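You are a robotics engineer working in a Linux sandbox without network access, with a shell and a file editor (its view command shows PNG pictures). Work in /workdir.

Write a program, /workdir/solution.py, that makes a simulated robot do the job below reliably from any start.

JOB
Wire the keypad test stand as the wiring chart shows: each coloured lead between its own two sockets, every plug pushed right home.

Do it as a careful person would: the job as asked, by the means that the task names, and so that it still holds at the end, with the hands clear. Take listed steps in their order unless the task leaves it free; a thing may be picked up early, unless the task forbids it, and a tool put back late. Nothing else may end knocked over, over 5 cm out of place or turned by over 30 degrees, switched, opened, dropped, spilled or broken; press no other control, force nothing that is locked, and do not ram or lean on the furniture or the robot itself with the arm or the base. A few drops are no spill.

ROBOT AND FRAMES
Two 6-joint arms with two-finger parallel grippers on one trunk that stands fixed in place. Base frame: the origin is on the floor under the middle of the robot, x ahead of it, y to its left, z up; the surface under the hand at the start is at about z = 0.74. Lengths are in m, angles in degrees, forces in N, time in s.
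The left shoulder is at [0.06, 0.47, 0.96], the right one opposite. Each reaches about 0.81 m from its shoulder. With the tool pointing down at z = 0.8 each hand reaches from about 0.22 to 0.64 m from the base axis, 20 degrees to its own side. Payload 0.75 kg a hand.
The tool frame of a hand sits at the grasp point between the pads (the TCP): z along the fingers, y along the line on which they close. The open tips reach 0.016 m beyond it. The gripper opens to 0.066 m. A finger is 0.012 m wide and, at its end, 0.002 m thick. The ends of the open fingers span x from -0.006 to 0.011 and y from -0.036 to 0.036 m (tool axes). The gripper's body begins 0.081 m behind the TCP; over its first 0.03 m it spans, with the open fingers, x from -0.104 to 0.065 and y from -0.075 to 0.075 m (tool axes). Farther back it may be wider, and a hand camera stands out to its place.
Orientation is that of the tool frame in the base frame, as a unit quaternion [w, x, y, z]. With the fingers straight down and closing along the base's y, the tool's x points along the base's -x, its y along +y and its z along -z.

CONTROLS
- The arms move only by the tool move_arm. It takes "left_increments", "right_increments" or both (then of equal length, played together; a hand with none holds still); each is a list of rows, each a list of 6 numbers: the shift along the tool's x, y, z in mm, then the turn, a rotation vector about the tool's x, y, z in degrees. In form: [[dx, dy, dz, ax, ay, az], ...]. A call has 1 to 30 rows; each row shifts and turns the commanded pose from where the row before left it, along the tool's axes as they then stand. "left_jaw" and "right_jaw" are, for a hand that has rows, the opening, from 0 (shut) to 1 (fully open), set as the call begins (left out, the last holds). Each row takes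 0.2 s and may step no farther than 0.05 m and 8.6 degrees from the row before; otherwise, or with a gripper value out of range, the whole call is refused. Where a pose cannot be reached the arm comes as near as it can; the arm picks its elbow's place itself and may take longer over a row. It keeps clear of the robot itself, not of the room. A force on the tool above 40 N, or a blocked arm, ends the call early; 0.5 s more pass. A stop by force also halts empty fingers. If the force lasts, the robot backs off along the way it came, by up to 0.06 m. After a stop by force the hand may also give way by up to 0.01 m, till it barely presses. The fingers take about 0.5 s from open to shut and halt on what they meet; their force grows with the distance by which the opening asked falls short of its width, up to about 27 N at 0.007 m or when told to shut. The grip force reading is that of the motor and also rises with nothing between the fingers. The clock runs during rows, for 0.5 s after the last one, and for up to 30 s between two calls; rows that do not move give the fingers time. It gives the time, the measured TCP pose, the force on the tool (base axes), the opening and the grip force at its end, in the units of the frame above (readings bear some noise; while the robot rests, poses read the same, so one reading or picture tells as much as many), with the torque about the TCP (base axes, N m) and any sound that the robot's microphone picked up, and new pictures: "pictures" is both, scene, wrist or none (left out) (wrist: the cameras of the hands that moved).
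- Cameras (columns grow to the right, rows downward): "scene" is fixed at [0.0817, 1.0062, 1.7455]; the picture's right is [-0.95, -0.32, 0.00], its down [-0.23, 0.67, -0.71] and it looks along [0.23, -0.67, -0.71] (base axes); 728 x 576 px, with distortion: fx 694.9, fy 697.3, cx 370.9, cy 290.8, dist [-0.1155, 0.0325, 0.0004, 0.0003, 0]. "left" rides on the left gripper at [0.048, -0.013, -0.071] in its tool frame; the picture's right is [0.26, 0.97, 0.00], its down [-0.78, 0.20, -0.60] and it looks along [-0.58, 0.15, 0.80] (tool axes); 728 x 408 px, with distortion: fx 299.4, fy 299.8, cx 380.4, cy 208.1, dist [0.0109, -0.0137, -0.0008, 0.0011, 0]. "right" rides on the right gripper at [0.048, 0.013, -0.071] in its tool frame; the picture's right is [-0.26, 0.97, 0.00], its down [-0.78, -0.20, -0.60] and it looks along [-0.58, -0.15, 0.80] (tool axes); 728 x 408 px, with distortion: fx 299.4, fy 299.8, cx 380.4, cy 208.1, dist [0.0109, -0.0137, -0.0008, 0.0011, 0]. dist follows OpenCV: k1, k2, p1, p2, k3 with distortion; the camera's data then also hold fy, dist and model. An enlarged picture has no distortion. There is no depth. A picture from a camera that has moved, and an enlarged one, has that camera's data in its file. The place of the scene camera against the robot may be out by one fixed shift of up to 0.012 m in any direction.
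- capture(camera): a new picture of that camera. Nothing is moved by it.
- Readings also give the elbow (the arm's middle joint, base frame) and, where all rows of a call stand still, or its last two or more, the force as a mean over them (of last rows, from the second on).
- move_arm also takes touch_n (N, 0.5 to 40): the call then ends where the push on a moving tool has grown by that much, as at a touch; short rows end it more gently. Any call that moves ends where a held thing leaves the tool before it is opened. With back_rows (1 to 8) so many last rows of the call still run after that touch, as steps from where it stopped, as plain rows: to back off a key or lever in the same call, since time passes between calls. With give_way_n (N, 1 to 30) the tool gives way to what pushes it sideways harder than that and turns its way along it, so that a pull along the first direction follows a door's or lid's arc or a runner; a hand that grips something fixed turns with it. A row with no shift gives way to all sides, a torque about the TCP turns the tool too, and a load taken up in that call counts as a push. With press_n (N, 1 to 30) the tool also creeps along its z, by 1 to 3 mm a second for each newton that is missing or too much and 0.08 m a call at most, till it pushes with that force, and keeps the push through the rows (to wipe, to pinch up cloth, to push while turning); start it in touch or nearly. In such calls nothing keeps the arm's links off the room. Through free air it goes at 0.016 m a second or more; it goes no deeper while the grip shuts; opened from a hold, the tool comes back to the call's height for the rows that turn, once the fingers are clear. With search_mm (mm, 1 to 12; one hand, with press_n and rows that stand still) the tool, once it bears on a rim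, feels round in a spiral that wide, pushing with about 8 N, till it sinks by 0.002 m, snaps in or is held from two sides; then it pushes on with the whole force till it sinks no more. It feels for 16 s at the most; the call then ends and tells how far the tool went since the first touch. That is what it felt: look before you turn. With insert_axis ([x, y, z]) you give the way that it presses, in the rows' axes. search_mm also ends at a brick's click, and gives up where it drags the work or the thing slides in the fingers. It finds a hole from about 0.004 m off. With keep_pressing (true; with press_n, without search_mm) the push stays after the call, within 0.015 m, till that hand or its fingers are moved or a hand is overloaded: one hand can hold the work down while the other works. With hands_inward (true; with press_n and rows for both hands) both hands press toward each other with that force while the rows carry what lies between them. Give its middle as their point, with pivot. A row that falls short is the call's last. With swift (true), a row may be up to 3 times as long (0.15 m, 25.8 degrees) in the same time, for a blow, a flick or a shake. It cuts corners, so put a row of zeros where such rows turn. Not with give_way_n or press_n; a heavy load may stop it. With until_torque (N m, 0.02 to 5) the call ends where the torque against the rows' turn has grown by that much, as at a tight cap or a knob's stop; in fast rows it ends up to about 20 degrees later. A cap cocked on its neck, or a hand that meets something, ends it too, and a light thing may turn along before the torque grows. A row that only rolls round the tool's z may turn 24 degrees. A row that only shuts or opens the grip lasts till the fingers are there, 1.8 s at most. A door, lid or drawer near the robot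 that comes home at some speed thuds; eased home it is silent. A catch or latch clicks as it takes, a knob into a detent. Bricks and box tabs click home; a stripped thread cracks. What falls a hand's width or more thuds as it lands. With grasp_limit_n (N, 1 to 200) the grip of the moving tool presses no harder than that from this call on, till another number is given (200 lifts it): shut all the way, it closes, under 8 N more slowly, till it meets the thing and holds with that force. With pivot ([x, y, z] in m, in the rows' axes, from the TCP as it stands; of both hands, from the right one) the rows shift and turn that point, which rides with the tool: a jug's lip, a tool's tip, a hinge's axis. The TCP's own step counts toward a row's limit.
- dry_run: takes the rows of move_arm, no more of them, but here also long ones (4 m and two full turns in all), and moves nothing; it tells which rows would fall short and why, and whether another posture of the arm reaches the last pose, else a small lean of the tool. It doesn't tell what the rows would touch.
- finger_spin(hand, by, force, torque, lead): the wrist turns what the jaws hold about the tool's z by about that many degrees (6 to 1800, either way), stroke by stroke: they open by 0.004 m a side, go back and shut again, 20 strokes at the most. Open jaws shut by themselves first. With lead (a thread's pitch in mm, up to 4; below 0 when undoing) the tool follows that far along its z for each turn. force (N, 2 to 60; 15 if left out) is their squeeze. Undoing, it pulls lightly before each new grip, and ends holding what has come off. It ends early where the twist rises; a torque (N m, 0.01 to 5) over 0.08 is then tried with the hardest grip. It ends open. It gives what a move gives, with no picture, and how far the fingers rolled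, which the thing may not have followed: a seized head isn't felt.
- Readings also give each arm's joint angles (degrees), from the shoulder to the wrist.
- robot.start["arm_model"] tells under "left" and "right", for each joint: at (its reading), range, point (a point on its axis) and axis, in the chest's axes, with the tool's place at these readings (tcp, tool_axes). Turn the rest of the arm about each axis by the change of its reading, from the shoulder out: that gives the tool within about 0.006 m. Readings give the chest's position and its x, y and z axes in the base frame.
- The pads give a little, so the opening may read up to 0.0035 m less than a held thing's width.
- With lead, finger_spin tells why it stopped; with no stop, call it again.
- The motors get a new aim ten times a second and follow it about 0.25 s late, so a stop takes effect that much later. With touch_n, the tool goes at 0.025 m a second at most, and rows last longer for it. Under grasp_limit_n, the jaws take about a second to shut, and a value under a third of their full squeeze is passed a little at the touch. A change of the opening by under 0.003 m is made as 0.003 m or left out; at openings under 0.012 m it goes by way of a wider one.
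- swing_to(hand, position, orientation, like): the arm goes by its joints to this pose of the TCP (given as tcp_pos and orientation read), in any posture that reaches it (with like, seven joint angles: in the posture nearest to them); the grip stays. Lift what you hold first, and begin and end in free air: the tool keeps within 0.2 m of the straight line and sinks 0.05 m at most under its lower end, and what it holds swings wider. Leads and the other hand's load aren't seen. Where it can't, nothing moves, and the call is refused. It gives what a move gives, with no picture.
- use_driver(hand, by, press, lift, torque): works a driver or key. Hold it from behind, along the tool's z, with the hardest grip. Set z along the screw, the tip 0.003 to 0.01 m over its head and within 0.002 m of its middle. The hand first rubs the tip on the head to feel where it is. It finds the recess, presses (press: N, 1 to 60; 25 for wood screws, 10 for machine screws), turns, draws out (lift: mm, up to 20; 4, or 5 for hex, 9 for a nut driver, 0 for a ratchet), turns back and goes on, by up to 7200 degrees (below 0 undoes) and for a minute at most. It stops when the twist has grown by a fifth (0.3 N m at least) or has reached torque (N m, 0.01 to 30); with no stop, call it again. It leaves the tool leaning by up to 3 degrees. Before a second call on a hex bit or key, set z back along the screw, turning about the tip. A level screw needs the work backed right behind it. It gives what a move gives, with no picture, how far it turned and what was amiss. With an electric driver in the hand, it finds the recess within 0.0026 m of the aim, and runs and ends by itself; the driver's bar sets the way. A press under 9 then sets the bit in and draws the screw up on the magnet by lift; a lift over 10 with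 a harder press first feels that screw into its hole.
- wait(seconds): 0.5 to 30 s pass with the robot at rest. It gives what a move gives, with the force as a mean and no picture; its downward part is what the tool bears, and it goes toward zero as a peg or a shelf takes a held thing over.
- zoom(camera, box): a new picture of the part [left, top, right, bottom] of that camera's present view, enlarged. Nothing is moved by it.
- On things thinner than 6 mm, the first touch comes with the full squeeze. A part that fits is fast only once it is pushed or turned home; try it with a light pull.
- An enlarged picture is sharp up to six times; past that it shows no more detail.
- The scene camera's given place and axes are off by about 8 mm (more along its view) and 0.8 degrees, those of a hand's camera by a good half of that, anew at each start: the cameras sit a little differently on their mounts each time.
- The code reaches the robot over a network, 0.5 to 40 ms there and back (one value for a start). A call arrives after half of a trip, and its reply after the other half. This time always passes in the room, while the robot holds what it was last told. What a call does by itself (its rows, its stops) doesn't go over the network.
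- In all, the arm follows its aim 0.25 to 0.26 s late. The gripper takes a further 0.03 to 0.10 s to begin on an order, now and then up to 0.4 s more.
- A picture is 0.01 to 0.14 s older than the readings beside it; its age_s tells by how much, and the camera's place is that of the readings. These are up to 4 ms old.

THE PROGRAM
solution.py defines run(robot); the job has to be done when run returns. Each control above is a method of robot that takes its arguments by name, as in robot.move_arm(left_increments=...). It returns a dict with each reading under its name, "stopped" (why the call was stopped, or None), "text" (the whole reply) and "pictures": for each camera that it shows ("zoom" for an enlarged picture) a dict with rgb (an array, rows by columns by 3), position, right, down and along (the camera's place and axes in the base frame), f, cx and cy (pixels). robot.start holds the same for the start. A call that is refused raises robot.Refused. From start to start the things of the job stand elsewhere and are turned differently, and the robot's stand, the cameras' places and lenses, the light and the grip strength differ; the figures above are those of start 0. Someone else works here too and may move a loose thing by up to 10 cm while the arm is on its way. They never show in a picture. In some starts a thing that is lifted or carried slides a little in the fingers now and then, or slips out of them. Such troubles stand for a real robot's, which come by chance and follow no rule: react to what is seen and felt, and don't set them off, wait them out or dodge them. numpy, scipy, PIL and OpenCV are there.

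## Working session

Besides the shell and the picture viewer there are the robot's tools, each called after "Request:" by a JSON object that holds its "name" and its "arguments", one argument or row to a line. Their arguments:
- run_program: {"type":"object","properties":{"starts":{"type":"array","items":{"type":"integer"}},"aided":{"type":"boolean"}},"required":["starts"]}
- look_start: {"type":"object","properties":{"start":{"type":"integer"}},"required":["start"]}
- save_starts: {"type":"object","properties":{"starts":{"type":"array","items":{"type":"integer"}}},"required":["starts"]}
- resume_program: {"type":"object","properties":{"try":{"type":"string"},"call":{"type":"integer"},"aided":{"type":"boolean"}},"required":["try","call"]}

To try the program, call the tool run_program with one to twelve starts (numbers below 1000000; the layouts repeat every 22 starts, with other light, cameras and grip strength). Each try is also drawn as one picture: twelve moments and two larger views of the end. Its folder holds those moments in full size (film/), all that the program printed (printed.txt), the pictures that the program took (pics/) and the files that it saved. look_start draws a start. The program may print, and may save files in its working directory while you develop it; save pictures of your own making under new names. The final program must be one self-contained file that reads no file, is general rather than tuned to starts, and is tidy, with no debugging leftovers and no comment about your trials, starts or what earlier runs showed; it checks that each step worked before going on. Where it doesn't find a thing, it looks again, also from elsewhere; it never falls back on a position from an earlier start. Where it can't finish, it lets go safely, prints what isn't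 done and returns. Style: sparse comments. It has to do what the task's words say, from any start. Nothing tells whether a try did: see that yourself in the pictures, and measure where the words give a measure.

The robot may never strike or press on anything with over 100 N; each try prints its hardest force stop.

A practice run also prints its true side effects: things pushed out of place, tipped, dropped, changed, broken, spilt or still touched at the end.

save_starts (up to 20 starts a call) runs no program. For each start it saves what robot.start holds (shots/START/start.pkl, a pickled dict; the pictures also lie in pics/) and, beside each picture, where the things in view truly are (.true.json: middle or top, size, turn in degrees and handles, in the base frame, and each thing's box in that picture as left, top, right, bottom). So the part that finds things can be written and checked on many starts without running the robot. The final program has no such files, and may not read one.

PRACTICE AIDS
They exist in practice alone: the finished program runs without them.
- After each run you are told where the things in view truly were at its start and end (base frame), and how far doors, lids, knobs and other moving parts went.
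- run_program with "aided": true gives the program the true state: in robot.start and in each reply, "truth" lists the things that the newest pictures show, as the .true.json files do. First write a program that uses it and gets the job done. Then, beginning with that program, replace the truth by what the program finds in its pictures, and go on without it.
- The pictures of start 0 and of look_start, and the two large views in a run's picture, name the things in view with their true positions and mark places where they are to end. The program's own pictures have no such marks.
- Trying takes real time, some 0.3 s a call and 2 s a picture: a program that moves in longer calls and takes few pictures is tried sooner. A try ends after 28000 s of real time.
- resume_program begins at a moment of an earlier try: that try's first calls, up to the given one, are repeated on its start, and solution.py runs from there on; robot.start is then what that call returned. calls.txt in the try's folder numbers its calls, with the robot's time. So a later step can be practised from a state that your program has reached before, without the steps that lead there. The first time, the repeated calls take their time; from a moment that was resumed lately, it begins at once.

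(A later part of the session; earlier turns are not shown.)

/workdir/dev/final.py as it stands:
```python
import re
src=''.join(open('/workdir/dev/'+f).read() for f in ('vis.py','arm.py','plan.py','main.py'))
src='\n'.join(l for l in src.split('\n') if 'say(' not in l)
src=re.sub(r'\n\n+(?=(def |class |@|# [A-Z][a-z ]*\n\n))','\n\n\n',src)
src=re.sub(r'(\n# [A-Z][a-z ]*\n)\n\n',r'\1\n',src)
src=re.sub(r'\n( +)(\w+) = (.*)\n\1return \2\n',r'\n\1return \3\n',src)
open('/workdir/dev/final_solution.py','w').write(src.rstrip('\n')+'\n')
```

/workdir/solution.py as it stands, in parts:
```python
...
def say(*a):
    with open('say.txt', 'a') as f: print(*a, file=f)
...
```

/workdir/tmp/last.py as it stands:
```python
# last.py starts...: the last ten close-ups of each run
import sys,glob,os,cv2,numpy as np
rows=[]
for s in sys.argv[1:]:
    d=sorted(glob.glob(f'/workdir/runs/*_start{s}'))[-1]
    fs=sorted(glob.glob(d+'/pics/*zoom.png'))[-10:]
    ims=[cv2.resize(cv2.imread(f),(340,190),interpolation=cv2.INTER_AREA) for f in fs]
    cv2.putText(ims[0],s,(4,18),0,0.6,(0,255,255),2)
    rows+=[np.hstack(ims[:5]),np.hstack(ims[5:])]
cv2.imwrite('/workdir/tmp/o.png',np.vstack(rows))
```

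Request:
{"name": "run_program", "arguments": {
  "starts": [138,144,101,124,126,128]
}}

```text
start 138: the program ran to its end; ended at 419 s after 342 calls; force stops 0; side effects: none; picture: runs/046_start138/film.png
truly, at the start (base frame, m): black test lead middle [0.349, 0.469, 0.743]; black plug middle [0.462, 0.459, 0.746], turned -118.0 degrees; black plug middle [0.42, 0.38, 0.746], turned -118.0 degrees; red test lead middle [0.24, 0.165, 0.743]; red plug middle [0.353, 0.184, 0.747], turned -104.0 degrees; red plug middle [0.331, 0.097, 0.746], turned -104.0 degrees; green test lead middle [0.325, 0.166, 0.743]; green plug middle [0.432, 0.203, 0.746], turned -94.0 degrees; green plug middle [0.426, 0.114, 0.746], turned -94.0 degrees; yellow test lead middle [0.298, -0.106, 0.743]; yellow plug middle [0.39, -0.039, 0.746], turned -77.0 degrees; yellow plug middle [0.41, -0.127, 0.746], turned -77.0 degrees; blue test lead middle [0.387, -0.214, 0.743]; blue plug middle [0.5, -0.229, 0.746], turned -121.0 degrees; blue plug middle [0.454, -0.306, 0.746], turned -121.0 degrees; red test weight middle [0.33, 0.575, 0.748], turned -90.0 degrees
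truly, at the end (base frame, m): black test lead middle [0.405, 0.181, 0.774]; black plug middle [0.49, 0.085, 0.775], turned -91.0 degrees; black plug middle [0.49, 0.275, 0.776], turned -89.0 degrees; red test lead middle [0.391, 0.245, 0.76]; red plug middle [0.49, 0.317, 0.776], turned -90.0 degrees; red plug middle [0.49, 0.169, 0.776], turned -90.0 degrees; green test lead middle [0.388, 0.178, 0.758]; green plug middle [0.49, 0.233, 0.776], turned -90.0 degrees; green plug middle [0.49, 0.127, 0.776], turned -90.0 degrees; yellow test lead middle [0.387, -0.033, 0.758]; yellow plug middle [0.49, 0.001, 0.776], turned -90.0 degrees; yellow plug middle [0.49, -0.063, 0.776], turned -90.0 degrees; blue test lead middle [0.39, -0.032, 0.762]; blue plug middle [0.49, 0.043, 0.776], turned -90.0 degrees; blue plug middle [0.49, -0.105, 0.776], turned -89.0 degrees; red test weight middle [0.33, 0.575, 0.748], turned -90.0 degrees

start 144: the program ran to its end; ended at 418 s after 316 calls; force stops 0; side effects: none; picture: runs/046_start144/film.png
truly, at the start (base frame, m): black test lead middle [0.47, 0.353, 0.743]; black plug middle [0.578, 0.319, 0.746], turned -84.0 degrees; red test lead middle [0.286, 0.209, 0.743]; red plug middle [0.392, 0.25, 0.746], turned -92.0 degrees; red plug middle [0.389, 0.16, 0.746], turned -92.0 degrees; green test lead middle [0.3, 0.027, 0.743]; green plug middle [0.41, 0.057, 0.746], turned -98.0 degrees; green plug middle [0.397, -0.031, 0.746], turned -99.0 degrees; yellow test lead middle [0.271, -0.026, 0.744]; yellow plug middle [0.377, 0.015, 0.746], turned -89.0 degrees; yellow plug middle [0.375, -0.072, 0.746], turned -94.0 degrees; blue test lead middle [0.241, -0.132, 0.742]; blue plug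 middle [0.355, -0.128, 0.746], turned -111.0 degrees; blue plug middle [0.323, -0.211, 0.746], turned -111.0 degrees
truly, at the end (base frame, m): black test lead middle [0.413, 0.132, 0.769]; black plug middle [0.49, 0.035, 0.776], turned -90.0 degrees; black plug middle [0.49, 0.225, 0.776], turned -89.0 degrees; red test lead middle [0.391, 0.192, 0.757]; red plug middle [0.49, 0.267, 0.776], turned -90.0 degrees; red plug middle [0.49, 0.119, 0.776], turned -90.0 degrees; green test lead middle [0.388, 0.129, 0.761]; green plug middle [0.49, 0.183, 0.776], turned -90.0 degrees; green plug middle [0.49, 0.077, 0.776], turned -90.0 degrees; yellow test lead middle [0.387, -0.078, 0.758]; yellow plug middle [0.49, -0.049, 0.776], turned -90.0 degrees; yellow plug middle [0.49, -0.113, 0.776], turned -90.0 degrees; blue test lead middle [0.391, -0.083, 0.76]; blue plug middle [0.49, -0.007, 0.776], turned -90.0 degrees; blue plug middle [0.49, -0.155, 0.776], turned -90.0 degrees; red test weight middle [0.33, 0.525, 0.748], turned -90.0 degrees

start 101: the program ran to its end; ended at 480 s after 352 calls; force stops 0; side effects: none; picture: runs/046_start101/film.png
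truly, at the start (base frame, m): black test lead middle [0.307, 0.394, 0.743]; black plug middle [0.372, 0.486, 0.746], turned -56.0 degrees; black plug middle [0.422, 0.411, 0.746], turned -56.0 degrees; red test lead middle [0.253, 0.283, 0.743]; red plug middle [0.344, 0.35, 0.746], turned -77.0 degrees; red plug middle [0.365, 0.263, 0.746], turned -77.0 degrees; green test lead middle [0.26, 0.093, 0.743]; green plug middle [0.358, 0.151, 0.746], turned -83.0 degrees; green plug middle [0.37, 0.062, 0.746], turned -83.0 degrees; yellow test lead middle [0.295, -0.034, 0.743]; yellow plug middle [0.397, 0.017, 0.746], turned -87.0 degrees; yellow plug middle [0.402, -0.073, 0.746], turned -87.0 degrees; blue test lead middle [0.295, -0.156, 0.743]; blue plug middle [0.407, -0.132, 0.746], turned -101.0 degrees; blue plug middle [0.39, -0.22, 0.746], turned -101.0 degrees; red test weight middle [0.28, 0.625, 0.748], turned -90.0 degrees
truly, at the end (base frame, m): black test lead middle [0.353, 0.237, 0.769]; black plug middle [0.44, 0.135, 0.776], turned -90.0 degrees; black plug middle [0.44, 0.325, 0.776], turned -89.0 degrees; red test lead middle [0.342, 0.291, 0.756]; red plug middle [0.44, 0.367, 0.776], turned -90.0 degrees; red plug middle [0.44, 0.219, 0.776], turned -90.0 degrees; green test lead middle [0.339, 0.222, 0.758]; green plug middle [0.44, 0.283, 0.776], turned -90.0 degrees; green plug middle [0.44, 0.177, 0.776], turned -90.0 degrees; yellow test lead middle [0.337, 0.021, 0.758]; yellow plug middle [0.44, 0.051, 0.776], turned -90.0 degrees; yellow plug middle [0.44, -0.013, 0.776], turned -90.0 degrees; blue test lead middle [0.356, 0.013, 0.768]; blue plug middle [0.44, -0.055, 0.776], turned -91.0 degrees; blue plug middle [0.44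, 0.092, 0.776], turned -89.0 degrees; red test weight middle [0.28, 0.625, 0.748], turned -90.0 degrees

start 124: the program ran to its end; ended at 378 s after 319 calls; force stops 0; side effects: none; picture: runs/046_start124/film.png
truly, at the start (base frame, m): black test lead middle [0.277, 0.367, 0.743]; black plug middle [0.386, 0.402, 0.746], turned -96.0 degrees; black plug middle [0.377, 0.312, 0.746], turned -96.0 degrees; red test lead middle [0.283, 0.133, 0.743]; red plug middle [0.371, 0.205, 0.746], turned -74.0 degrees; red plug middle [0.395, 0.118, 0.746], turned -74.0 degrees; green test lead middle [0.248, -0.009, 0.743]; green plug middle [0.337, 0.062, 0.746], turned -75.0 degrees; green plug middle [0.36, -0.024, 0.746], turned -75.0 degrees; yellow test lead middle [0.25, -0.113, 0.743]; yellow plug middle [0.361, -0.088, 0.746], turned -100.0 degrees; yellow plug middle [0.345, -0.177, 0.746], turned -100.0 degrees; blue test lead middle [0.253, -0.346, 0.743]; blue plug middle [0.307, -0.246, 0.746], turned -52.0 degrees; blue plug middle [0.363, -0.317, 0.746], turned -52.0 degrees; wiring chart middle [0.715, -0.086, 0.873], turned -96.0 degrees
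truly, at the end (base frame, m): black test lead middle [0.353, 0.136, 0.768]; black plug middle [0.44, 0.035, 0.776], turned -90.0 degrees; black plug middle [0.44, 0.225, 0.776], turned -89.0 degrees; red test lead middle [0.341, 0.192, 0.757]; red plug middle [0.44, 0.267, 0.776], turned -90.0 degrees; red plug middle [0.44, 0.119, 0.776], turned -90.0 degrees; green test lead middle [0.339, 0.12, 0.758]; green plug middle [0.44, 0.183, 0.776], turned -90.0 degrees; green plug middle [0.44, 0.077, 0.776], turned -90.0 degrees; yellow test lead middle [0.337, -0.08, 0.758]; yellow plug middle [0.44, -0.049, 0.776], turned -90.0 degrees; yellow plug middle [0.44, -0.113, 0.776], turned -90.0 degrees; blue test lead middle [0.34, -0.08, 0.762]; blue plug middle [0.44, -0.007, 0.776], turned -90.0 degrees; blue plug middle [0.44, -0.155, 0.776], turned -90.0 degrees; red test weight middle [0.28, 0.525, 0.748], turned -90.0 degrees

start 126: the program ran to its end; ended at 381 s after 297 calls; force stops 0; side effects: none; picture: runs/046_start126/film.png
truly, at the start (base frame, m): black test lead middle [0.477, 0.465, 0.743]; black plug middle [0.591, 0.467, 0.746], turned -112.0 degrees; black plug middle [0.556, 0.384, 0.746], turned -112.0 degrees; red test lead middle [0.308, 0.274, 0.743]; red plug middle [0.415, 0.311, 0.746], turned -94.0 degrees; red plug middle [0.409, 0.222, 0.746], turned -94.0 degrees; green test lead middle [0.297, 0.068, 0.743]; green plug middle [0.404, 0.108, 0.746], turned -93.0 degrees; green plug middle [0.399, 0.018, 0.746], turned -93.0 degrees; yellow test lead middle [0.295, -0.067, 0.744]; yellow plug middle [0.406, -0.044, 0.746], turned -100.0 degrees; yellow plug middle [0.388, -0.132, 0.746], turned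 -101.0 degrees; blue test lead middle [0.273, -0.137, 0.743]; blue plug middle [0.376, -0.094, 0.746], turned -97.0 degrees; blue plug middle [0.377, -0.185, 0.746], turned -89.0 degrees; red test weight middle [0.33, 0.575, 0.748], turned -90.0 degrees
truly, at the end (base frame, m): black test lead middle [0.402, 0.183, 0.767]; black plug middle [0.49, 0.085, 0.776], turned -91.0 degrees; black plug middle [0.49, 0.275, 0.776], turned -89.0 degrees; red test lead middle [0.391, 0.244, 0.758]; red plug middle [0.49, 0.317, 0.776], turned -90.0 degrees; red plug middle [0.49, 0.169, 0.776], turned -90.0 degrees; green test lead middle [0.391, 0.171, 0.761]; green plug middle [0.49, 0.233, 0.776], turned -90.0 degrees; green plug middle [0.49, 0.127, 0.776], turned -90.0 degrees; yellow test lead middle [0.387, -0.033, 0.758]; yellow plug middle [0.49, 0.001, 0.776], turned -90.0 degrees; yellow plug middle [0.49, -0.063, 0.776], turned -90.0 degrees; blue test lead middle [0.39, -0.031, 0.763]; blue plug middle [0.49, 0.043, 0.776], turned -89.0 degrees; blue plug middle [0.491, -0.105, 0.776], turned -90.0 degrees; red test weight middle [0.33, 0.575, 0.748], turned -90.0 degrees

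start 128: the program ran to its end; ended at 449 s after 329 calls; force stops 0; side effects: none; picture: runs/046_start128/film.png
truly, at the start (base frame, m): black test lead middle [0.254, 0.183, 0.743]; black plug middle [0.361, 0.219, 0.746], turned -95.0 degrees; black plug middle [0.355, 0.128, 0.747], turned -96.0 degrees; red test lead middle [0.342, 0.147, 0.743]; red plug middle [0.455, 0.155, 0.746], turned -109.0 degrees; red plug middle [0.425, 0.07, 0.746], turned -109.0 degrees; green test lead middle [0.304, 0.007, 0.743]; green plug middle [0.418, 0.002, 0.746], turned -116.0 degrees; green plug middle [0.379, -0.079, 0.746], turned -116.0 degrees; yellow test lead middle [0.341, -0.209, 0.743]; yellow plug middle [0.431, -0.14, 0.746], turned -77.0 degrees; yellow plug middle [0.453, -0.227, 0.746], turned -76.0 degrees; blue test lead middle [0.289, -0.231, 0.744]; blue plug middle [0.394, -0.193, 0.746], turned -91.0 degrees; blue plug middle [0.394, -0.272, 0.746], turned -89.0 degrees
truly, at the end (base frame, m): black test lead middle [0.396, 0.081, 0.76]; black plug middle [0.49, 0.175, 0.776], turned -89.0 degrees; black plug middle [0.49, -0.015, 0.776], turned -90.0 degrees; red test lead middle [0.391, 0.141, 0.757]; red plug middle [0.49, 0.217, 0.776], turned -90.0 degrees; green test lead middle [0.388, 0.081, 0.76]; green plug middle [0.49, 0.027, 0.776], turned -90.0 degrees; yellow test lead middle [0.387, -0.129, 0.758]; yellow plug middle [0.49, -0.099, 0.776], turned -90.0 degrees; yellow plug middle [0.49, -0.163, 0.776], turned -90.0 degrees; blue test lead middle [0.391, -0.131, 0.757]; blue plug middle [0.49, -0.057, 0.776], turned -90.0 degrees; blue plug middle [0.49, -0.205, 0.776], turned -90.0 degrees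; red test weight middle [0.33, 0.475, 0.748], turned -90.0 degrees; yellow test weight middle [0.33, 0.545, 0.754], turned -90.0 degrees; blue test weight middle [0.41, 0.51, 0.75], turned -90.0 degrees
```

```bash
cd /workdir; for d in runs/046_*; do echo "$d printed $(wc -c < $d/printed.txt): cut short: $(grep "CUT SHORT" $d/say.txt | awk '{printf "%s ",$3}')"; sed -n '/===== check/,$p' $d/say.txt | grep "seated\|regrip\|TROUBLE\|DONE" | awk '/seated/{for(i=1;i<=NF;i++) if($i=="gap") printf "%s%s:%s ",$2,substr($3,1,3),$(i+1)} /regrip/{printf "[push %s] ",$2} /TROUBLE|DONE/{printf "%s ", substr($0,1,60)} END{print ""}'; done
```

```text
runs/046_start101 printed 0: cut short: 8 6 
9blu:0.0 8yel:0.0 7yel:-0.4 6blu:-0.4 5bla:1.6 4gre:-0.4 3red:-0.6 2gre:0.2 1bla:-3.0 0red:-1.8 DONE [0, 1, 2, 3, 4, 5, 6, 7, 8, 9] Counter({'blue': 1, 'red 
runs/046_start124 printed 0: cut short: 7 6 
9blu:-0.4 8yel:-0.4 7yel:-0.4 6blu:-0.4 5bla:-2.6 4gre:-0.4 3red:-0.4 2gre:0.0 1bla:0.0 0red:0.0 DONE [0, 1, 2, 3, 4, 5, 6, 7, 8, 9] Counter() 
runs/046_start126 printed 0: cut short: 7 6 
9blu:-0.2 8yel:-0.2 7yel:-0.2 6blu:-0.4 5bla:0.6 4gre:-0.4 3red:-0.4 2gre:-0.2 1bla:0.6 0red:-0.4 DONE [0, 1, 2, 3, 4, 5, 6, 7, 8, 9] Counter({'black': 0}) 
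runs/046_start128 printed 0: cut short: 5 4 
0red:0.0 1bla:0.0 2gre:0.0 3red:-0.4 4gre:-0.6 5bla:0.4 [push 0.0109] 5bla:2.6 6blu:-0.6 7yel:-0.4 8yel:-0.2 9blu:0.2 DONE [0, 1, 2, 3, 4, 5, 6, 7, 8, 9] Counter({'red': 0, 'gree 
runs/046_start138 printed 0: cut short: 7 6 9 
0red:-0.2 1bla:-0.6 2gre:-0.2 3red:-0.2 4gre:-0.4 5bla:1.0 6blu:-0.6 7yel:-0.2 8yel:0.0 9blu:0.0 DONE [0, 1, 2, 3, 4, 5, 6, 7, 8, 9] Counter({'blue': 0}) 
runs/046_start144 printed 0: cut short: 5 7 6 
9blu:-0.2 8yel:0.0 7yel:-0.4 6blu:-0.4 5bla:0.8 [push 0.0109] 5bla:-2.4 4gre:-0.4 3red:-0.4 2gre:0.0 1bla:1.6 0red:0.0 DONE [0, 1, 2, 3, 4, 5, 6, 7, 8, 9] Counter({'blue': 1, 'bla 
```

```bash
cd /workdir; cp dev/final_solution.py dev/v11/final_solution.py; python dev/final.py && cp dev/final_solution.py solution.py; cp solution.py dev/v12/final_solution.py; python -m py_compile solution.py; awk 'length>130{print FILENAME": "FNR}' solution.py; grep -c "say(\|Spy\|truth\|traceback\|pickle" solution.py; diff dev/v11/final_solution.py solution.py
```

```text
0
985c985
<         self.plugged, self.firm, self.home = set(), set(), set()
---
>         self.plugged, self.firm, self.cut_short, self.home = set(), set(), set(), set()
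1472c1472
<         depth = min(tip[0], PIN_L)
---
>         depth, stopped = min(tip[0], PIN_L), arm.reply['stopped']
1475a1476,1477
>             if stopped:
>                 self.cut_short.add(socket)
1612c1614,1620
<             if socket in self.firm and gap < (0.00045 + 0.0001 * pushes if sharp else 0.003):
---
>             slight = gap < (0.002 if sharp else 0.003)
>             if socket in self.cut_short:
>                 flush = sharp and gap < 0.0001
>             else:
>                 flush = gap < 0.00035 + 0.00015 * pushes if sharp else slight
>             self.cut_short.discard(socket)
>             if socket in self.firm and flush:
1624,1625c1632,1634
<                 light = socket in self.firm and not pushes and gap < 0.002
<                 self.firm.discard(socket)
---
>                 light = socket in self.firm and not pushes and slight
>                 if not light:
>                     self.firm.discard(socket)
1627c1636
<                 if gap < (0.002 if light else 0.0013) and contrast > 0.15:
---
>                 if gap < 0.0013 and contrast > 0.15:
```

Request:
{"name": "run_program", "arguments": {
  "starts": [145,146,147,148,149,150,151,152,153,154,155,157]
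}}

```text
start 145: the program ran to its end; ended at 420 s after 328 calls; force stops 0; side effects: none; picture: runs/047_start145/film.png
truly, at the start (base frame, m): black test lead middle [0.307, 0.394, 0.743]; black plug middle [0.372, 0.486, 0.746], turned -56.0 degrees; black plug middle [0.422, 0.411, 0.746], turned -56.0 degrees; red test lead middle [0.253, 0.283, 0.743]; red plug middle [0.344, 0.35, 0.746], turned -77.0 degrees; red plug middle [0.365, 0.263, 0.746], turned -77.0 degrees; green test lead middle [0.26, 0.093, 0.743]; green plug middle [0.358, 0.151, 0.746], turned -83.0 degrees; green plug middle [0.37, 0.062, 0.746], turned -83.0 degrees; yellow test lead middle [0.295, -0.034, 0.743]; yellow plug middle [0.397, 0.017, 0.746], turned -87.0 degrees; yellow plug middle [0.402, -0.073, 0.746], turned -87.0 degrees; blue test lead middle [0.295, -0.156, 0.743]; blue plug middle [0.407, -0.132, 0.746], turned -101.0 degrees; blue plug middle [0.39, -0.22, 0.746], turned -101.0 degrees; red test weight middle [0.28, 0.625, 0.748], turned -90.0 degrees
truly, at the end (base frame, m): black test lead middle [0.348, 0.222, 0.761]; black plug middle [0.44, 0.325, 0.776], turned -90.0 degrees; black plug middle [0.44, 0.135, 0.776], turned -90.0 degrees; red test lead middle [0.364, 0.296, 0.762]; red plug middle [0.44, 0.367, 0.776], turned -90.0 degrees; red plug middle [0.44, 0.219, 0.776], turned -90.0 degrees; green test lead middle [0.338, 0.231, 0.761]; green plug middle [0.44, 0.283, 0.776], turned -90.0 degrees; green plug middle [0.44, 0.177, 0.776], turned -90.0 degrees; yellow test lead middle [0.338, 0.028, 0.758]; yellow plug middle [0.44, 0.051, 0.776], turned -90.0 degrees; yellow plug middle [0.44, -0.013, 0.776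], turned -90.0 degrees; blue test lead middle [0.357, 0.011, 0.762]; blue plug middle [0.44, -0.055, 0.776], turned -91.0 degrees; blue plug middle [0.44, 0.093, 0.776], turned -90.0 degrees; red test weight middle [0.28, 0.625, 0.748], turned -90.0 degrees

start 146: the program ran to its end; ended at 337 s after 280 calls; force stops 0; side effects: none; picture: runs/047_start146/film.png
truly, at the start (base frame, m): black test lead middle [0.277, 0.367, 0.743]; black plug middle [0.386, 0.402, 0.746], turned -96.0 degrees; black plug middle [0.377, 0.312, 0.746], turned -96.0 degrees; red test lead middle [0.283, 0.133, 0.743]; red plug middle [0.371, 0.204, 0.746], turned -74.0 degrees; red plug middle [0.395, 0.118, 0.746], turned -74.0 degrees; green test lead middle [0.248, -0.009, 0.743]; green plug middle [0.337, 0.062, 0.746], turned -75.0 degrees; green plug middle [0.36, -0.025, 0.746], turned -75.0 degrees; yellow test lead middle [0.25, -0.114, 0.743]; yellow plug middle [0.361, -0.088, 0.746], turned -100.0 degrees; yellow plug middle [0.345, -0.177, 0.746], turned -100.0 degrees; blue test lead middle [0.252, -0.346, 0.743]; blue plug middle [0.307, -0.246, 0.746], turned -52.0 degrees; blue plug middle [0.362, -0.317, 0.746], turned -52.0 degrees; wiring chart middle [0.715, -0.086, 0.873], turned -96.0 degrees
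truly, at the end (base frame, m): black test lead middle [0.352, 0.136, 0.767]; black plug middle [0.44, 0.035, 0.775], turned -91.0 degrees; black plug middle [0.44, 0.225, 0.776], turned -90.0 degrees; red test lead middle [0.341, 0.192, 0.757]; red plug middle [0.44, 0.267, 0.776], turned -90.0 degrees; red plug middle [0.44, 0.119, 0.776], turned -90.0 degrees; green test lead middle [0.339, 0.121, 0.758]; green plug middle [0.44, 0.183, 0.776], turned -90.0 degrees; green plug middle [0.44, 0.077, 0.776], turned -90.0 degrees; yellow test lead middle [0.337, -0.08, 0.758]; yellow plug middle [0.44, -0.049, 0.776], turned -90.0 degrees; yellow plug middle [0.44, -0.113, 0.776], turned -90.0 degrees; blue test lead middle [0.34, -0.08, 0.762]; blue plug middle [0.44, -0.007, 0.776], turned -90.0 degrees; blue plug middle [0.44, -0.155, 0.776], turned -90.0 degrees; red test weight middle [0.28, 0.525, 0.748], turned -90.0 degrees

start 147: the program ran to its end; ended at 403 s after 294 calls; force stops 0; side effects: none; picture: runs/047_start147/film.png
truly, at the start (base frame, m): black test lead middle [0.487, 0.468, 0.743]; black plug middle [0.575, 0.54, 0.746], turned -74.0 degrees; black plug middle [0.6, 0.453, 0.746], turned -74.0 degrees; red test lead middle [0.318, 0.201, 0.744]; red plug middle [0.432, 0.218, 0.746], turned -104.0 degrees; red plug middle [0.407, 0.131, 0.747], turned -104.0 degrees; green test lead middle [0.384, 0.132, 0.743]; green plug middle [0.492, 0.167, 0.746], turned -95.0 degrees; green plug middle [0.485, 0.078, 0.746], turned -95.0 degrees; yellow test lead middle [0.351, -0.03, 0.743]; yellow plug middle [0.452, 0.022, 0.746], turned -86.0 degrees; yellow plug middle [0.459, -0.068, 0.746], turned -86.0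 degrees; blue test lead middle [0.361, -0.158, 0.743]; blue plug middle [0.472, -0.134, 0.746], turned -101.0 degrees; blue plug middle [0.455, -0.222, 0.746], turned -101.0 degrees
truly, at the end (base frame, m): black test lead middle [0.454, 0.235, 0.767]; black plug middle [0.54, 0.135, 0.776], turned -90.0 degrees; black plug middle [0.54, 0.325, 0.776], turned -90.0 degrees; red test lead middle [0.441, 0.293, 0.758]; red plug middle [0.54, 0.219, 0.776], turned -90.0 degrees; green test lead middle [0.44, 0.218, 0.759]; green plug middle [0.54, 0.283, 0.776], turned -90.0 degrees; green plug middle [0.54, 0.177, 0.776], turned -90.0 degrees; yellow test lead middle [0.437, 0.02, 0.759]; yellow plug middle [0.54, 0.051, 0.776], turned -90.0 degrees; yellow plug middle [0.54, -0.013, 0.776], turned -89.0 degrees; blue test lead middle [0.494, 0.059, 0.771]; blue plug middle [0.54, -0.055, 0.776], turned -91.0 degrees; blue plug middle [0.54, 0.093, 0.776], turned -90.0 degrees; red test weight middle [0.38, 0.625, 0.748], turned -90.0 degrees; yellow test weight middle [0.38, 0.695, 0.754], turned -90.0 degrees

start 148: the program ran to its end; ended at 404 s after 327 calls; force stops 0; side effects: none; picture: runs/047_start148/film.png
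truly, at the start (base frame, m): black test lead middle [0.477, 0.465, 0.743]; black plug middle [0.591, 0.467, 0.746], turned -112.0 degrees; black plug middle [0.556, 0.384, 0.746], turned -112.0 degrees; red test lead middle [0.308, 0.274, 0.743]; red plug middle [0.415, 0.311, 0.746], turned -94.0 degrees; red plug middle [0.409, 0.222, 0.746], turned -94.0 degrees; green test lead middle [0.297, 0.068, 0.743]; green plug middle [0.404, 0.108, 0.746], turned -93.0 degrees; green plug middle [0.399, 0.018, 0.746], turned -93.0 degrees; yellow test lead middle [0.295, -0.067, 0.744]; yellow plug middle [0.406, -0.044, 0.746], turned -100.0 degrees; yellow plug middle [0.388, -0.132, 0.746], turned -101.0 degrees; blue test lead middle [0.273, -0.137, 0.743]; blue plug middle [0.376, -0.094, 0.746], turned -97.0 degrees; blue plug middle [0.377, -0.185, 0.746], turned -89.0 degrees; red test weight middle [0.33, 0.575, 0.748], turned -90.0 degrees
truly, at the end (base frame, m): black test lead middle [0.403, 0.187, 0.768]; black plug middle [0.49, 0.085, 0.776], turned -91.0 degrees; black plug middle [0.49, 0.275, 0.776], turned -89.0 degrees; red test lead middle [0.391, 0.244, 0.758]; red plug middle [0.49, 0.317, 0.776], turned -90.0 degrees; red plug middle [0.49, 0.169, 0.776], turned -90.0 degrees; green test lead middle [0.389, 0.172, 0.758]; green plug middle [0.49, 0.233, 0.776], turned -90.0 degrees; green plug middle [0.49, 0.127, 0.776], turned -90.0 degrees; yellow test lead middle [0.387, -0.032, 0.758]; yellow plug middle [0.49, 0.001, 0.776], turned -90.0 degrees; yellow plug middle [0.49, -0.063, 0.776], turned -90.0 degrees; blue test lead middle [0.39, -0.03, 0.763]; blue plug middle [0.49, 0.043, 0.776], turned -90.0 degrees; blue plug middle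 [0.491, -0.105, 0.776], turned -90.0 degrees; red test weight middle [0.33, 0.575, 0.748], turned -90.0 degrees

start 149: the program ran to its end; ended at 400 s after 316 calls; force stops 0; side effects: none; picture: runs/047_start149/film.png
truly, at the start (base frame, m): black test lead middle [0.365, 0.378, 0.743]; black plug middle [0.441, 0.463, 0.746], turned -65.0 degrees; black plug middle [0.479, 0.382, 0.746], turned -65.0 degrees; red test lead middle [0.265, 0.188, 0.743]; red plug middle [0.339, 0.275, 0.746], turned -63.0 degrees; red plug middle [0.379, 0.195, 0.746], turned -63.0 degrees; green test lead middle [0.243, 0.035, 0.743]; green plug middle [0.333, 0.103, 0.746], turned -76.0 degrees; green plug middle [0.355, 0.016, 0.746], turned -76.0 degrees; yellow test lead middle [0.29, -0.004, 0.744]; yellow plug middle [0.387, 0.057, 0.746], turned -81.0 degrees; yellow plug middle [0.4, -0.032, 0.746], turned -81.0 degrees; blue test lead middle [0.293, -0.266, 0.743]; blue plug middle [0.389, -0.205, 0.746], turned -81.0 degrees; blue plug middle [0.403, -0.294, 0.746], turned -81.0 degrees; wiring chart middle [0.718, 0.085, 0.873], turned -84.0 degrees
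truly, at the end (base frame, m): black test lead middle [0.354, 0.186, 0.768]; black plug middle [0.44, 0.085, 0.776], turned -91.0 degrees; black plug middle [0.44, 0.275, 0.776], turned -89.0 degrees; red test lead middle [0.341, 0.241, 0.758]; red plug middle [0.44, 0.317, 0.776], turned -90.0 degrees; red plug middle [0.44, 0.169, 0.776], turned -90.0 degrees; green test lead middle [0.339, 0.169, 0.758]; green plug middle [0.44, 0.233, 0.776], turned -90.0 degrees; green plug middle [0.44, 0.127, 0.776], turned -90.0 degrees; yellow test lead middle [0.337, -0.032, 0.758]; yellow plug middle [0.44, 0.001, 0.776], turned -90.0 degrees; yellow plug middle [0.44, -0.063, 0.776], turned -90.0 degrees; blue test lead middle [0.34, -0.032, 0.762]; blue plug middle [0.44, 0.043, 0.776], turned -89.0 degrees; blue plug middle [0.44, -0.105, 0.776], turned -89.0 degrees; bearing cap middle [0.46, 0.61, 0.749], turned -87.0 degrees

start 150: the program ran to its end; ended at 468 s after 351 calls; force stops 0; side effects: none; picture: runs/047_start150/film.png
truly, at the start (base frame, m): black test lead middle [0.254, 0.183, 0.743]; black plug middle [0.361, 0.219, 0.746], turned -95.0 degrees; black plug middle [0.355, 0.128, 0.747], turned -96.0 degrees; red test lead middle [0.342, 0.147, 0.743]; red plug middle [0.455, 0.155, 0.746], turned -109.0 degrees; red plug middle [0.425, 0.07, 0.746], turned -109.0 degrees; green test lead middle [0.304, 0.007, 0.743]; green plug middle [0.418, 0.002, 0.746], turned -116.0 degrees; green plug middle [0.379, -0.079, 0.746], turned -116.0 degrees; yellow test lead middle [0.341, -0.209, 0.743]; yellow plug middle [0.431, -0.14, 0.746], turned -77.0 degrees; yellow plug middle [0.453, -0.227, 0.746], turned -76.0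 degrees; blue test lead middle [0.289, -0.231, 0.744]; blue plug middle [0.394, -0.193, 0.746], turned -91.0 degrees; blue plug middle [0.394, -0.272, 0.746], turned -89.0 degrees
truly, at the end (base frame, m): black test lead middle [0.395, 0.08, 0.763]; black plug middle [0.49, 0.175, 0.776], turned -89.0 degrees; black plug middle [0.49, -0.015, 0.776], turned -90.0 degrees; red test lead middle [0.391, 0.142, 0.757]; red plug middle [0.49, 0.217, 0.776], turned -90.0 degrees; red plug middle [0.49, 0.069, 0.776], turned -90.0 degrees; green test lead middle [0.396, 0.074, 0.771]; green plug middle [0.49, 0.027, 0.776], turned -91.0 degrees; green plug middle [0.49, 0.133, 0.776], turned -90.0 degrees; yellow test lead middle [0.387, -0.13, 0.758]; yellow plug middle [0.49, -0.099, 0.776], turned -90.0 degrees; yellow plug middle [0.49, -0.163, 0.776], turned -90.0 degrees; blue test lead middle [0.394, -0.124, 0.757]; blue plug middle [0.49, -0.057, 0.776], turned -90.0 degrees; blue plug middle [0.49, -0.205, 0.776], turned -90.0 degrees; red test weight middle [0.33, 0.475, 0.748], turned -90.0 degrees

start 151: the program ran to its end; ended at 430 s after 339 calls; force stops 0; side effects: none; picture: runs/047_start151/film.png
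truly, at the start (base frame, m): black test lead middle [0.373, 0.409, 0.743]; black plug middle [0.464, 0.479, 0.746], turned -76.0 degrees; black plug middle [0.486, 0.391, 0.746], turned -76.0 degrees; red test lead middle [0.253, 0.266, 0.743]; red plug middle [0.366, 0.267, 0.746], turned -113.0 degrees; red plug middle [0.331, 0.184, 0.746], turned -113.0 degrees; green test lead middle [0.283, 0.025, 0.743]; green plug middle [0.351, 0.116, 0.746], turned -60.0 degrees; green plug middle [0.396, 0.037, 0.746], turned -60.0 degrees; yellow test lead middle [0.252, -0.138, 0.743]; yellow plug middle [0.31, -0.04, 0.746], turned -53.0 degrees; yellow plug middle [0.363, -0.112, 0.746], turned -53.0 degrees; blue test lead middle [0.315, -0.324, 0.743]; blue plug middle [0.374, -0.227, 0.746], turned -55.0 degrees; blue plug middle [0.427, -0.3, 0.746], turned -55.0 degrees; wiring chart middle [0.729, 0.18, 0.873], turned -93.0 degrees
truly, at the end (base frame, m): black test lead middle [0.354, 0.187, 0.769]; black plug middle [0.44, 0.085, 0.776], turned -90.0 degrees; black plug middle [0.44, 0.275, 0.776], turned -89.0 degrees; red test lead middle [0.341, 0.242, 0.758]; red plug middle [0.44, 0.317, 0.776], turned -90.0 degrees; red plug middle [0.44, 0.169, 0.776], turned -90.0 degrees; green test lead middle [0.339, 0.173, 0.758]; green plug middle [0.44, 0.233, 0.776], turned -90.0 degrees; green plug middle [0.44, 0.127, 0.776], turned -90.0 degrees; yellow test lead middle [0.337, -0.032, 0.758]; yellow plug middle [0.44, 0.001, 0.776], turned -90.0 degrees; yellow plug middle [0.44, -0.063, 0.776], turned -90.0 degrees; blue test lead middle [0.34, -0.032, 0.761]; blue plug middle [0.44, 0.043, 0.776], turned -90.0 degrees; blue plug middle [0.44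, -0.105, 0.776], turned -89.0 degrees; red test weight middle [0.28, 0.575, 0.748], turned -90.0 degrees

start 152: the program ran to its end; ended at 536 s after 401 calls; force stops 0; side effects: none; picture: runs/047_start152/film.png
truly, at the start (base frame, m): black test lead middle [0.307, 0.374, 0.743]; black plug middle [0.42, 0.39, 0.746], turned -105.0 degrees; black plug middle [0.396, 0.303, 0.746], turned -105.0 degrees; red test lead middle [0.264, 0.13, 0.743]; red plug middle [0.378, 0.135, 0.746], turned -111.0 degrees; red plug middle [0.346, 0.05, 0.747], turned -111.0 degrees; green test lead middle [0.343, 0.028, 0.743]; green plug middle [0.444, 0.081, 0.746], turned -86.0 degrees; green plug middle [0.45, -0.008, 0.746], turned -86.0 degrees; yellow test lead middle [0.327, -0.135, 0.743]; yellow plug middle [0.423, -0.083, 0.746], turned -80.0 degrees; yellow plug middle [0.439, -0.172, 0.746], turned -80.0 degrees; blue test lead middle [0.251, -0.219, 0.742]; blue plug middle [0.359, -0.182, 0.746], turned -95.0 degrees; blue plug middle [0.352, -0.272, 0.746], turned -95.0 degrees
truly, at the end (base frame, m): black test lead middle [0.406, 0.13, 0.77]; black plug middle [0.49, 0.035, 0.776], turned -90.0 degrees; black plug middle [0.49, 0.225, 0.776], turned -89.0 degrees; red test lead middle [0.393, 0.181, 0.758]; red plug middle [0.49, 0.267, 0.776], turned -90.0 degrees; red plug middle [0.49, 0.119, 0.776], turned -90.0 degrees; green test lead middle [0.394, 0.154, 0.757]; green plug middle [0.49, 0.183, 0.776], turned -90.0 degrees; green plug middle [0.49, 0.077, 0.776], turned -90.0 degrees; yellow test lead middle [0.388, -0.067, 0.759]; yellow plug middle [0.49, -0.049, 0.776], turned -90.0 degrees; yellow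 plug middle [0.49, -0.113, 0.776], turned -90.0 degrees; blue test lead middle [0.391, -0.083, 0.758]; blue plug middle [0.49, -0.007, 0.776], turned -90.0 degrees; blue plug middle [0.49, -0.155, 0.776], turned -90.0 degrees; red test weight middle [0.33, 0.525, 0.748], turned -90.0 degrees

start 153: the program ran to its end; ended at 437 s after 331 calls; force stops 0; side effects: none; picture: runs/047_start153/film.png
truly, at the start (base frame, m): black test lead middle [0.303, 0.342, 0.743]; black plug middle [0.411, 0.375, 0.746], turned -96.0 degrees; black plug middle [0.402, 0.286, 0.746], turned -96.0 degrees; red test lead middle [0.35, 0.272, 0.744]; red plug middle [0.452, 0.322, 0.746], turned -87.0 degrees; red plug middle [0.457, 0.232, 0.746], turned -87.0 degrees; green test lead middle [0.345, 0.133, 0.743]; green plug middle [0.455, 0.161, 0.746], turned -99.0 degrees; green plug middle [0.441, 0.072, 0.746], turned -99.0 degrees; yellow test lead middle [0.263, -0.005, 0.743]; yellow plug middle [0.363, 0.049, 0.746], turned -85.0 degrees; yellow plug middle [0.372, -0.04, 0.746], turned -85.0 degrees; blue test lead middle [0.295, -0.197, 0.743]; blue plug middle [0.395, -0.143, 0.746], turned -85.0 degrees; blue plug middle [0.404, -0.232, 0.746], turned -85.0 degrees
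truly, at the end (base frame, m): black test lead middle [0.398, 0.24, 0.757]; black plug middle [0.49, 0.325, 0.776], turned -90.0 degrees; black plug middle [0.49, 0.136, 0.776], turned -91.0 degrees; red test lead middle [0.441, 0.236, 0.767]; red plug middle [0.49, 0.367, 0.776], turned -89.0 degrees; red plug middle [0.49, 0.22, 0.776], turned -91.0 degrees; green test lead middle [0.389, 0.23, 0.77]; green plug middle [0.49, 0.283, 0.776], turned 90.0 degrees; green plug middle [0.49, 0.177, 0.776], turned -90.0 degrees; yellow test lead middle [0.387, 0.022, 0.76]; yellow plug middle [0.49, 0.051, 0.776], turned -90.0 degrees; yellow plug middle [0.49, -0.013, 0.776], turned -89.0 degrees; blue test lead middle [0.439, 0.057, 0.771]; blue plug middle [0.49, -0.055, 0.776], turned -90.0 degrees; blue plug middle [0.49, 0.093, 0.776], turned -90.0 degrees; tissue box middle [0.66, -0.52, 1.067], turned -87.0 degrees

start 154: the program ran to its end; ended at 490 s after 388 calls; force stops 0; side effects: none; picture: runs/047_start154/film.png
truly, at the start (base frame, m): black test lead middle [0.446, 0.431, 0.743]; black plug middle [0.536, 0.5, 0.746], turned -76.0 degrees; black plug middle [0.558, 0.413, 0.746], turned -76.0 degrees; red test lead middle [0.321, 0.253, 0.743]; red plug middle [0.435, 0.259, 0.746], turned -110.0 degrees; red plug middle [0.403, 0.174, 0.746], turned -110.0 degrees; green test lead middle [0.33, 0.057, 0.743]; green plug middle [0.433, 0.106, 0.746], turned -88.0 degrees; green plug middle [0.437, 0.016, 0.746], turned -88.0 degrees; yellow test lead middle [0.33, -0.1, 0.744]; yellow plug middle [0.417, -0.028, 0.746], turned -71.0 degrees; yellow plug middle [0.443, -0.108, 0.747], turned -74.0 degrees; blue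 test lead middle [0.38, -0.187, 0.743]; blue plug middle [0.494, -0.193, 0.746], turned -116.0 degrees; blue plug middle [0.454, -0.273, 0.746], turned -115.0 degrees
truly, at the end (base frame, m): black test lead middle [0.404, 0.186, 0.768]; black plug middle [0.49, 0.085, 0.776], turned -90.0 degrees; black plug middle [0.49, 0.275, 0.776], turned -90.0 degrees; red test lead middle [0.391, 0.242, 0.757]; red plug middle [0.49, 0.317, 0.776], turned -90.0 degrees; red plug middle [0.49, 0.169, 0.776], turned -90.0 degrees; green test lead middle [0.389, 0.17, 0.758]; green plug middle [0.49, 0.233, 0.776], turned -90.0 degrees; green plug middle [0.49, 0.127, 0.776], turned -90.0 degrees; yellow test lead middle [0.387, -0.032, 0.758]; yellow plug middle [0.49, 0.001, 0.776], turned -90.0 degrees; yellow plug middle [0.49, -0.063, 0.776], turned -90.0 degrees; blue test lead middle [0.39, -0.031, 0.763]; blue plug middle [0.49, 0.043, 0.776], turned -90.0 degrees; blue plug middle [0.49, -0.105, 0.776], turned -90.0 degrees; red test weight middle [0.33, 0.575, 0.748], turned -90.0 degrees

start 155: the program ran to its end; ended at 422 s after 340 calls; force stops 0; side effects: none; picture: runs/047_start155/film.png
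truly, at the start (base frame, m): black test lead middle [0.324, 0.364, 0.743]; black plug middle [0.405, 0.443, 0.746], turned -69.0 degrees; black plug middle [0.437, 0.359, 0.746], turned -69.0 degrees; red test lead middle [0.251, 0.086, 0.743]; red plug middle [0.307, 0.174, 0.746], turned -63.0 degrees; red plug middle [0.372, 0.105, 0.746], turned -63.0 degrees; green test lead middle [0.316, 0.086, 0.743]; green plug middle [0.426, 0.116, 0.746], turned -101.0 degrees; green plug middle [0.413, 0.025, 0.746], turned -98.0 degrees; yellow test lead middle [0.285, -0.058, 0.743]; yellow plug middle [0.392, -0.018, 0.746], turned -93.0 degrees; yellow plug middle [0.387, -0.108, 0.746], turned -93.0 degrees; blue test lead middle [0.358, -0.198, 0.743]; blue plug middle [0.472, -0.2, 0.746], turned -114.0 degrees; blue plug middle [0.435, -0.282, 0.746], turned -114.0 degrees
truly, at the end (base frame, m): black test lead middle [0.401, 0.18, 0.767]; black plug middle [0.49, 0.085, 0.776], turned -90.0 degrees; black plug middle [0.49, 0.275, 0.776], turned -89.0 degrees; red test lead middle [0.391, 0.244, 0.757]; red plug middle [0.49, 0.317, 0.776], turned -90.0 degrees; red plug middle [0.49, 0.169, 0.776], turned -90.0 degrees; green test lead middle [0.391, 0.169, 0.762]; green plug middle [0.49, 0.233, 0.776], turned -90.0 degrees; green plug middle [0.49, 0.127, 0.776], turned -90.0 degrees; yellow test lead middle [0.387, -0.032, 0.758]; yellow plug middle [0.49, 0.001, 0.776], turned -90.0 degrees; yellow plug middle [0.49, -0.063, 0.776], turned -90.0 degrees; blue test lead middle [0.39, -0.031, 0.763]; blue plug middle [0.49, 0.043, 0.776], turned -89.0 degrees; blue plug middle [0.49, -0.105, 0.777], turned -90.0 degrees; red test weight middle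 [0.33, 0.575, 0.748], turned -90.0 degrees

start 157: the program ran to its end; ended at 485 s after 354 calls; force stops 0; side effects: none; picture: runs/047_start157/film.png
truly, at the start (base frame, m): black test lead middle [0.275, 0.316, 0.741]; black plug middle [0.358, 0.394, 0.746], turned -70.0 degrees; black plug middle [0.389, 0.309, 0.747], turned -70.0 degrees; red test lead middle [0.391, 0.282, 0.743]; red plug middle [0.494, 0.33, 0.746], turned -88.0 degrees; red plug middle [0.497, 0.24, 0.746], turned -88.0 degrees; green test lead middle [0.38, 0.029, 0.743]; green plug middle [0.484, 0.076, 0.746], turned -89.0 degrees; green plug middle [0.485, -0.014, 0.746], turned -89.0 degrees; yellow test lead middle [0.285, 0.067, 0.742]; yellow plug middle [0.386, 0.121, 0.746], turned -85.0 degrees; yellow plug middle [0.393, 0.031, 0.747], turned -85.0 degrees; blue test lead middle [0.296, -0.133, 0.742]; blue plug middle [0.405, -0.103, 0.746], turned -98.0 degrees; blue plug middle [0.393, -0.191, 0.746], turned -98.0 degrees; red test weight middle [0.38, 0.625, 0.748], turned -90.0 degrees
truly, at the end (base frame, m): black test lead middle [0.453, 0.24, 0.761]; black plug middle [0.54, 0.325, 0.776], turned -89.0 degrees; black plug middle [0.54, 0.135, 0.776], turned -90.0 degrees; red test lead middle [0.442, 0.293, 0.757]; red plug middle [0.54, 0.367, 0.776], turned -90.0 degrees; red plug middle [0.54, 0.219, 0.776], turned -90.0 degrees; green test lead middle [0.463, 0.257, 0.764]; green plug middle [0.54, 0.283, 0.776], turned 90.0 degrees; green plug middle [0.54, 0.177, 0.776], turned -91.0 degrees; yellow test lead middle [0.437, 0.021, 0.759]; yellow plug middle [0.54, 0.051, 0.776], turned -90.0 degrees; yellow plug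 middle [0.54, -0.013, 0.776], turned -90.0 degrees; blue test lead middle [0.495, 0.059, 0.769]; blue plug middle [0.54, -0.055, 0.776], turned -91.0 degrees; blue plug middle [0.54, 0.093, 0.776], turned -90.0 degrees
```

```bash
cd /workdir; cmp solution.py dev/final_solution.py && cmp solution.py runs/047_start157/solution.py && echo "solution.py is the file that was tried"; for d in runs/047_*; do echo -n "${d#*start}:$(wc -c < $d/printed.txt) "; done; echo; python tmp/last.py 147 153 157; ls runs/047_start147/film | tail -4
```

```text
solution.py is the file that was tried
145:0 146:0 147:0 148:0 149:0 150:0 151:0 152:0 153:0 154:0 155:0 157:0 
08_230s.png
09_286s.png
10_339s.png
11_403s.png
```

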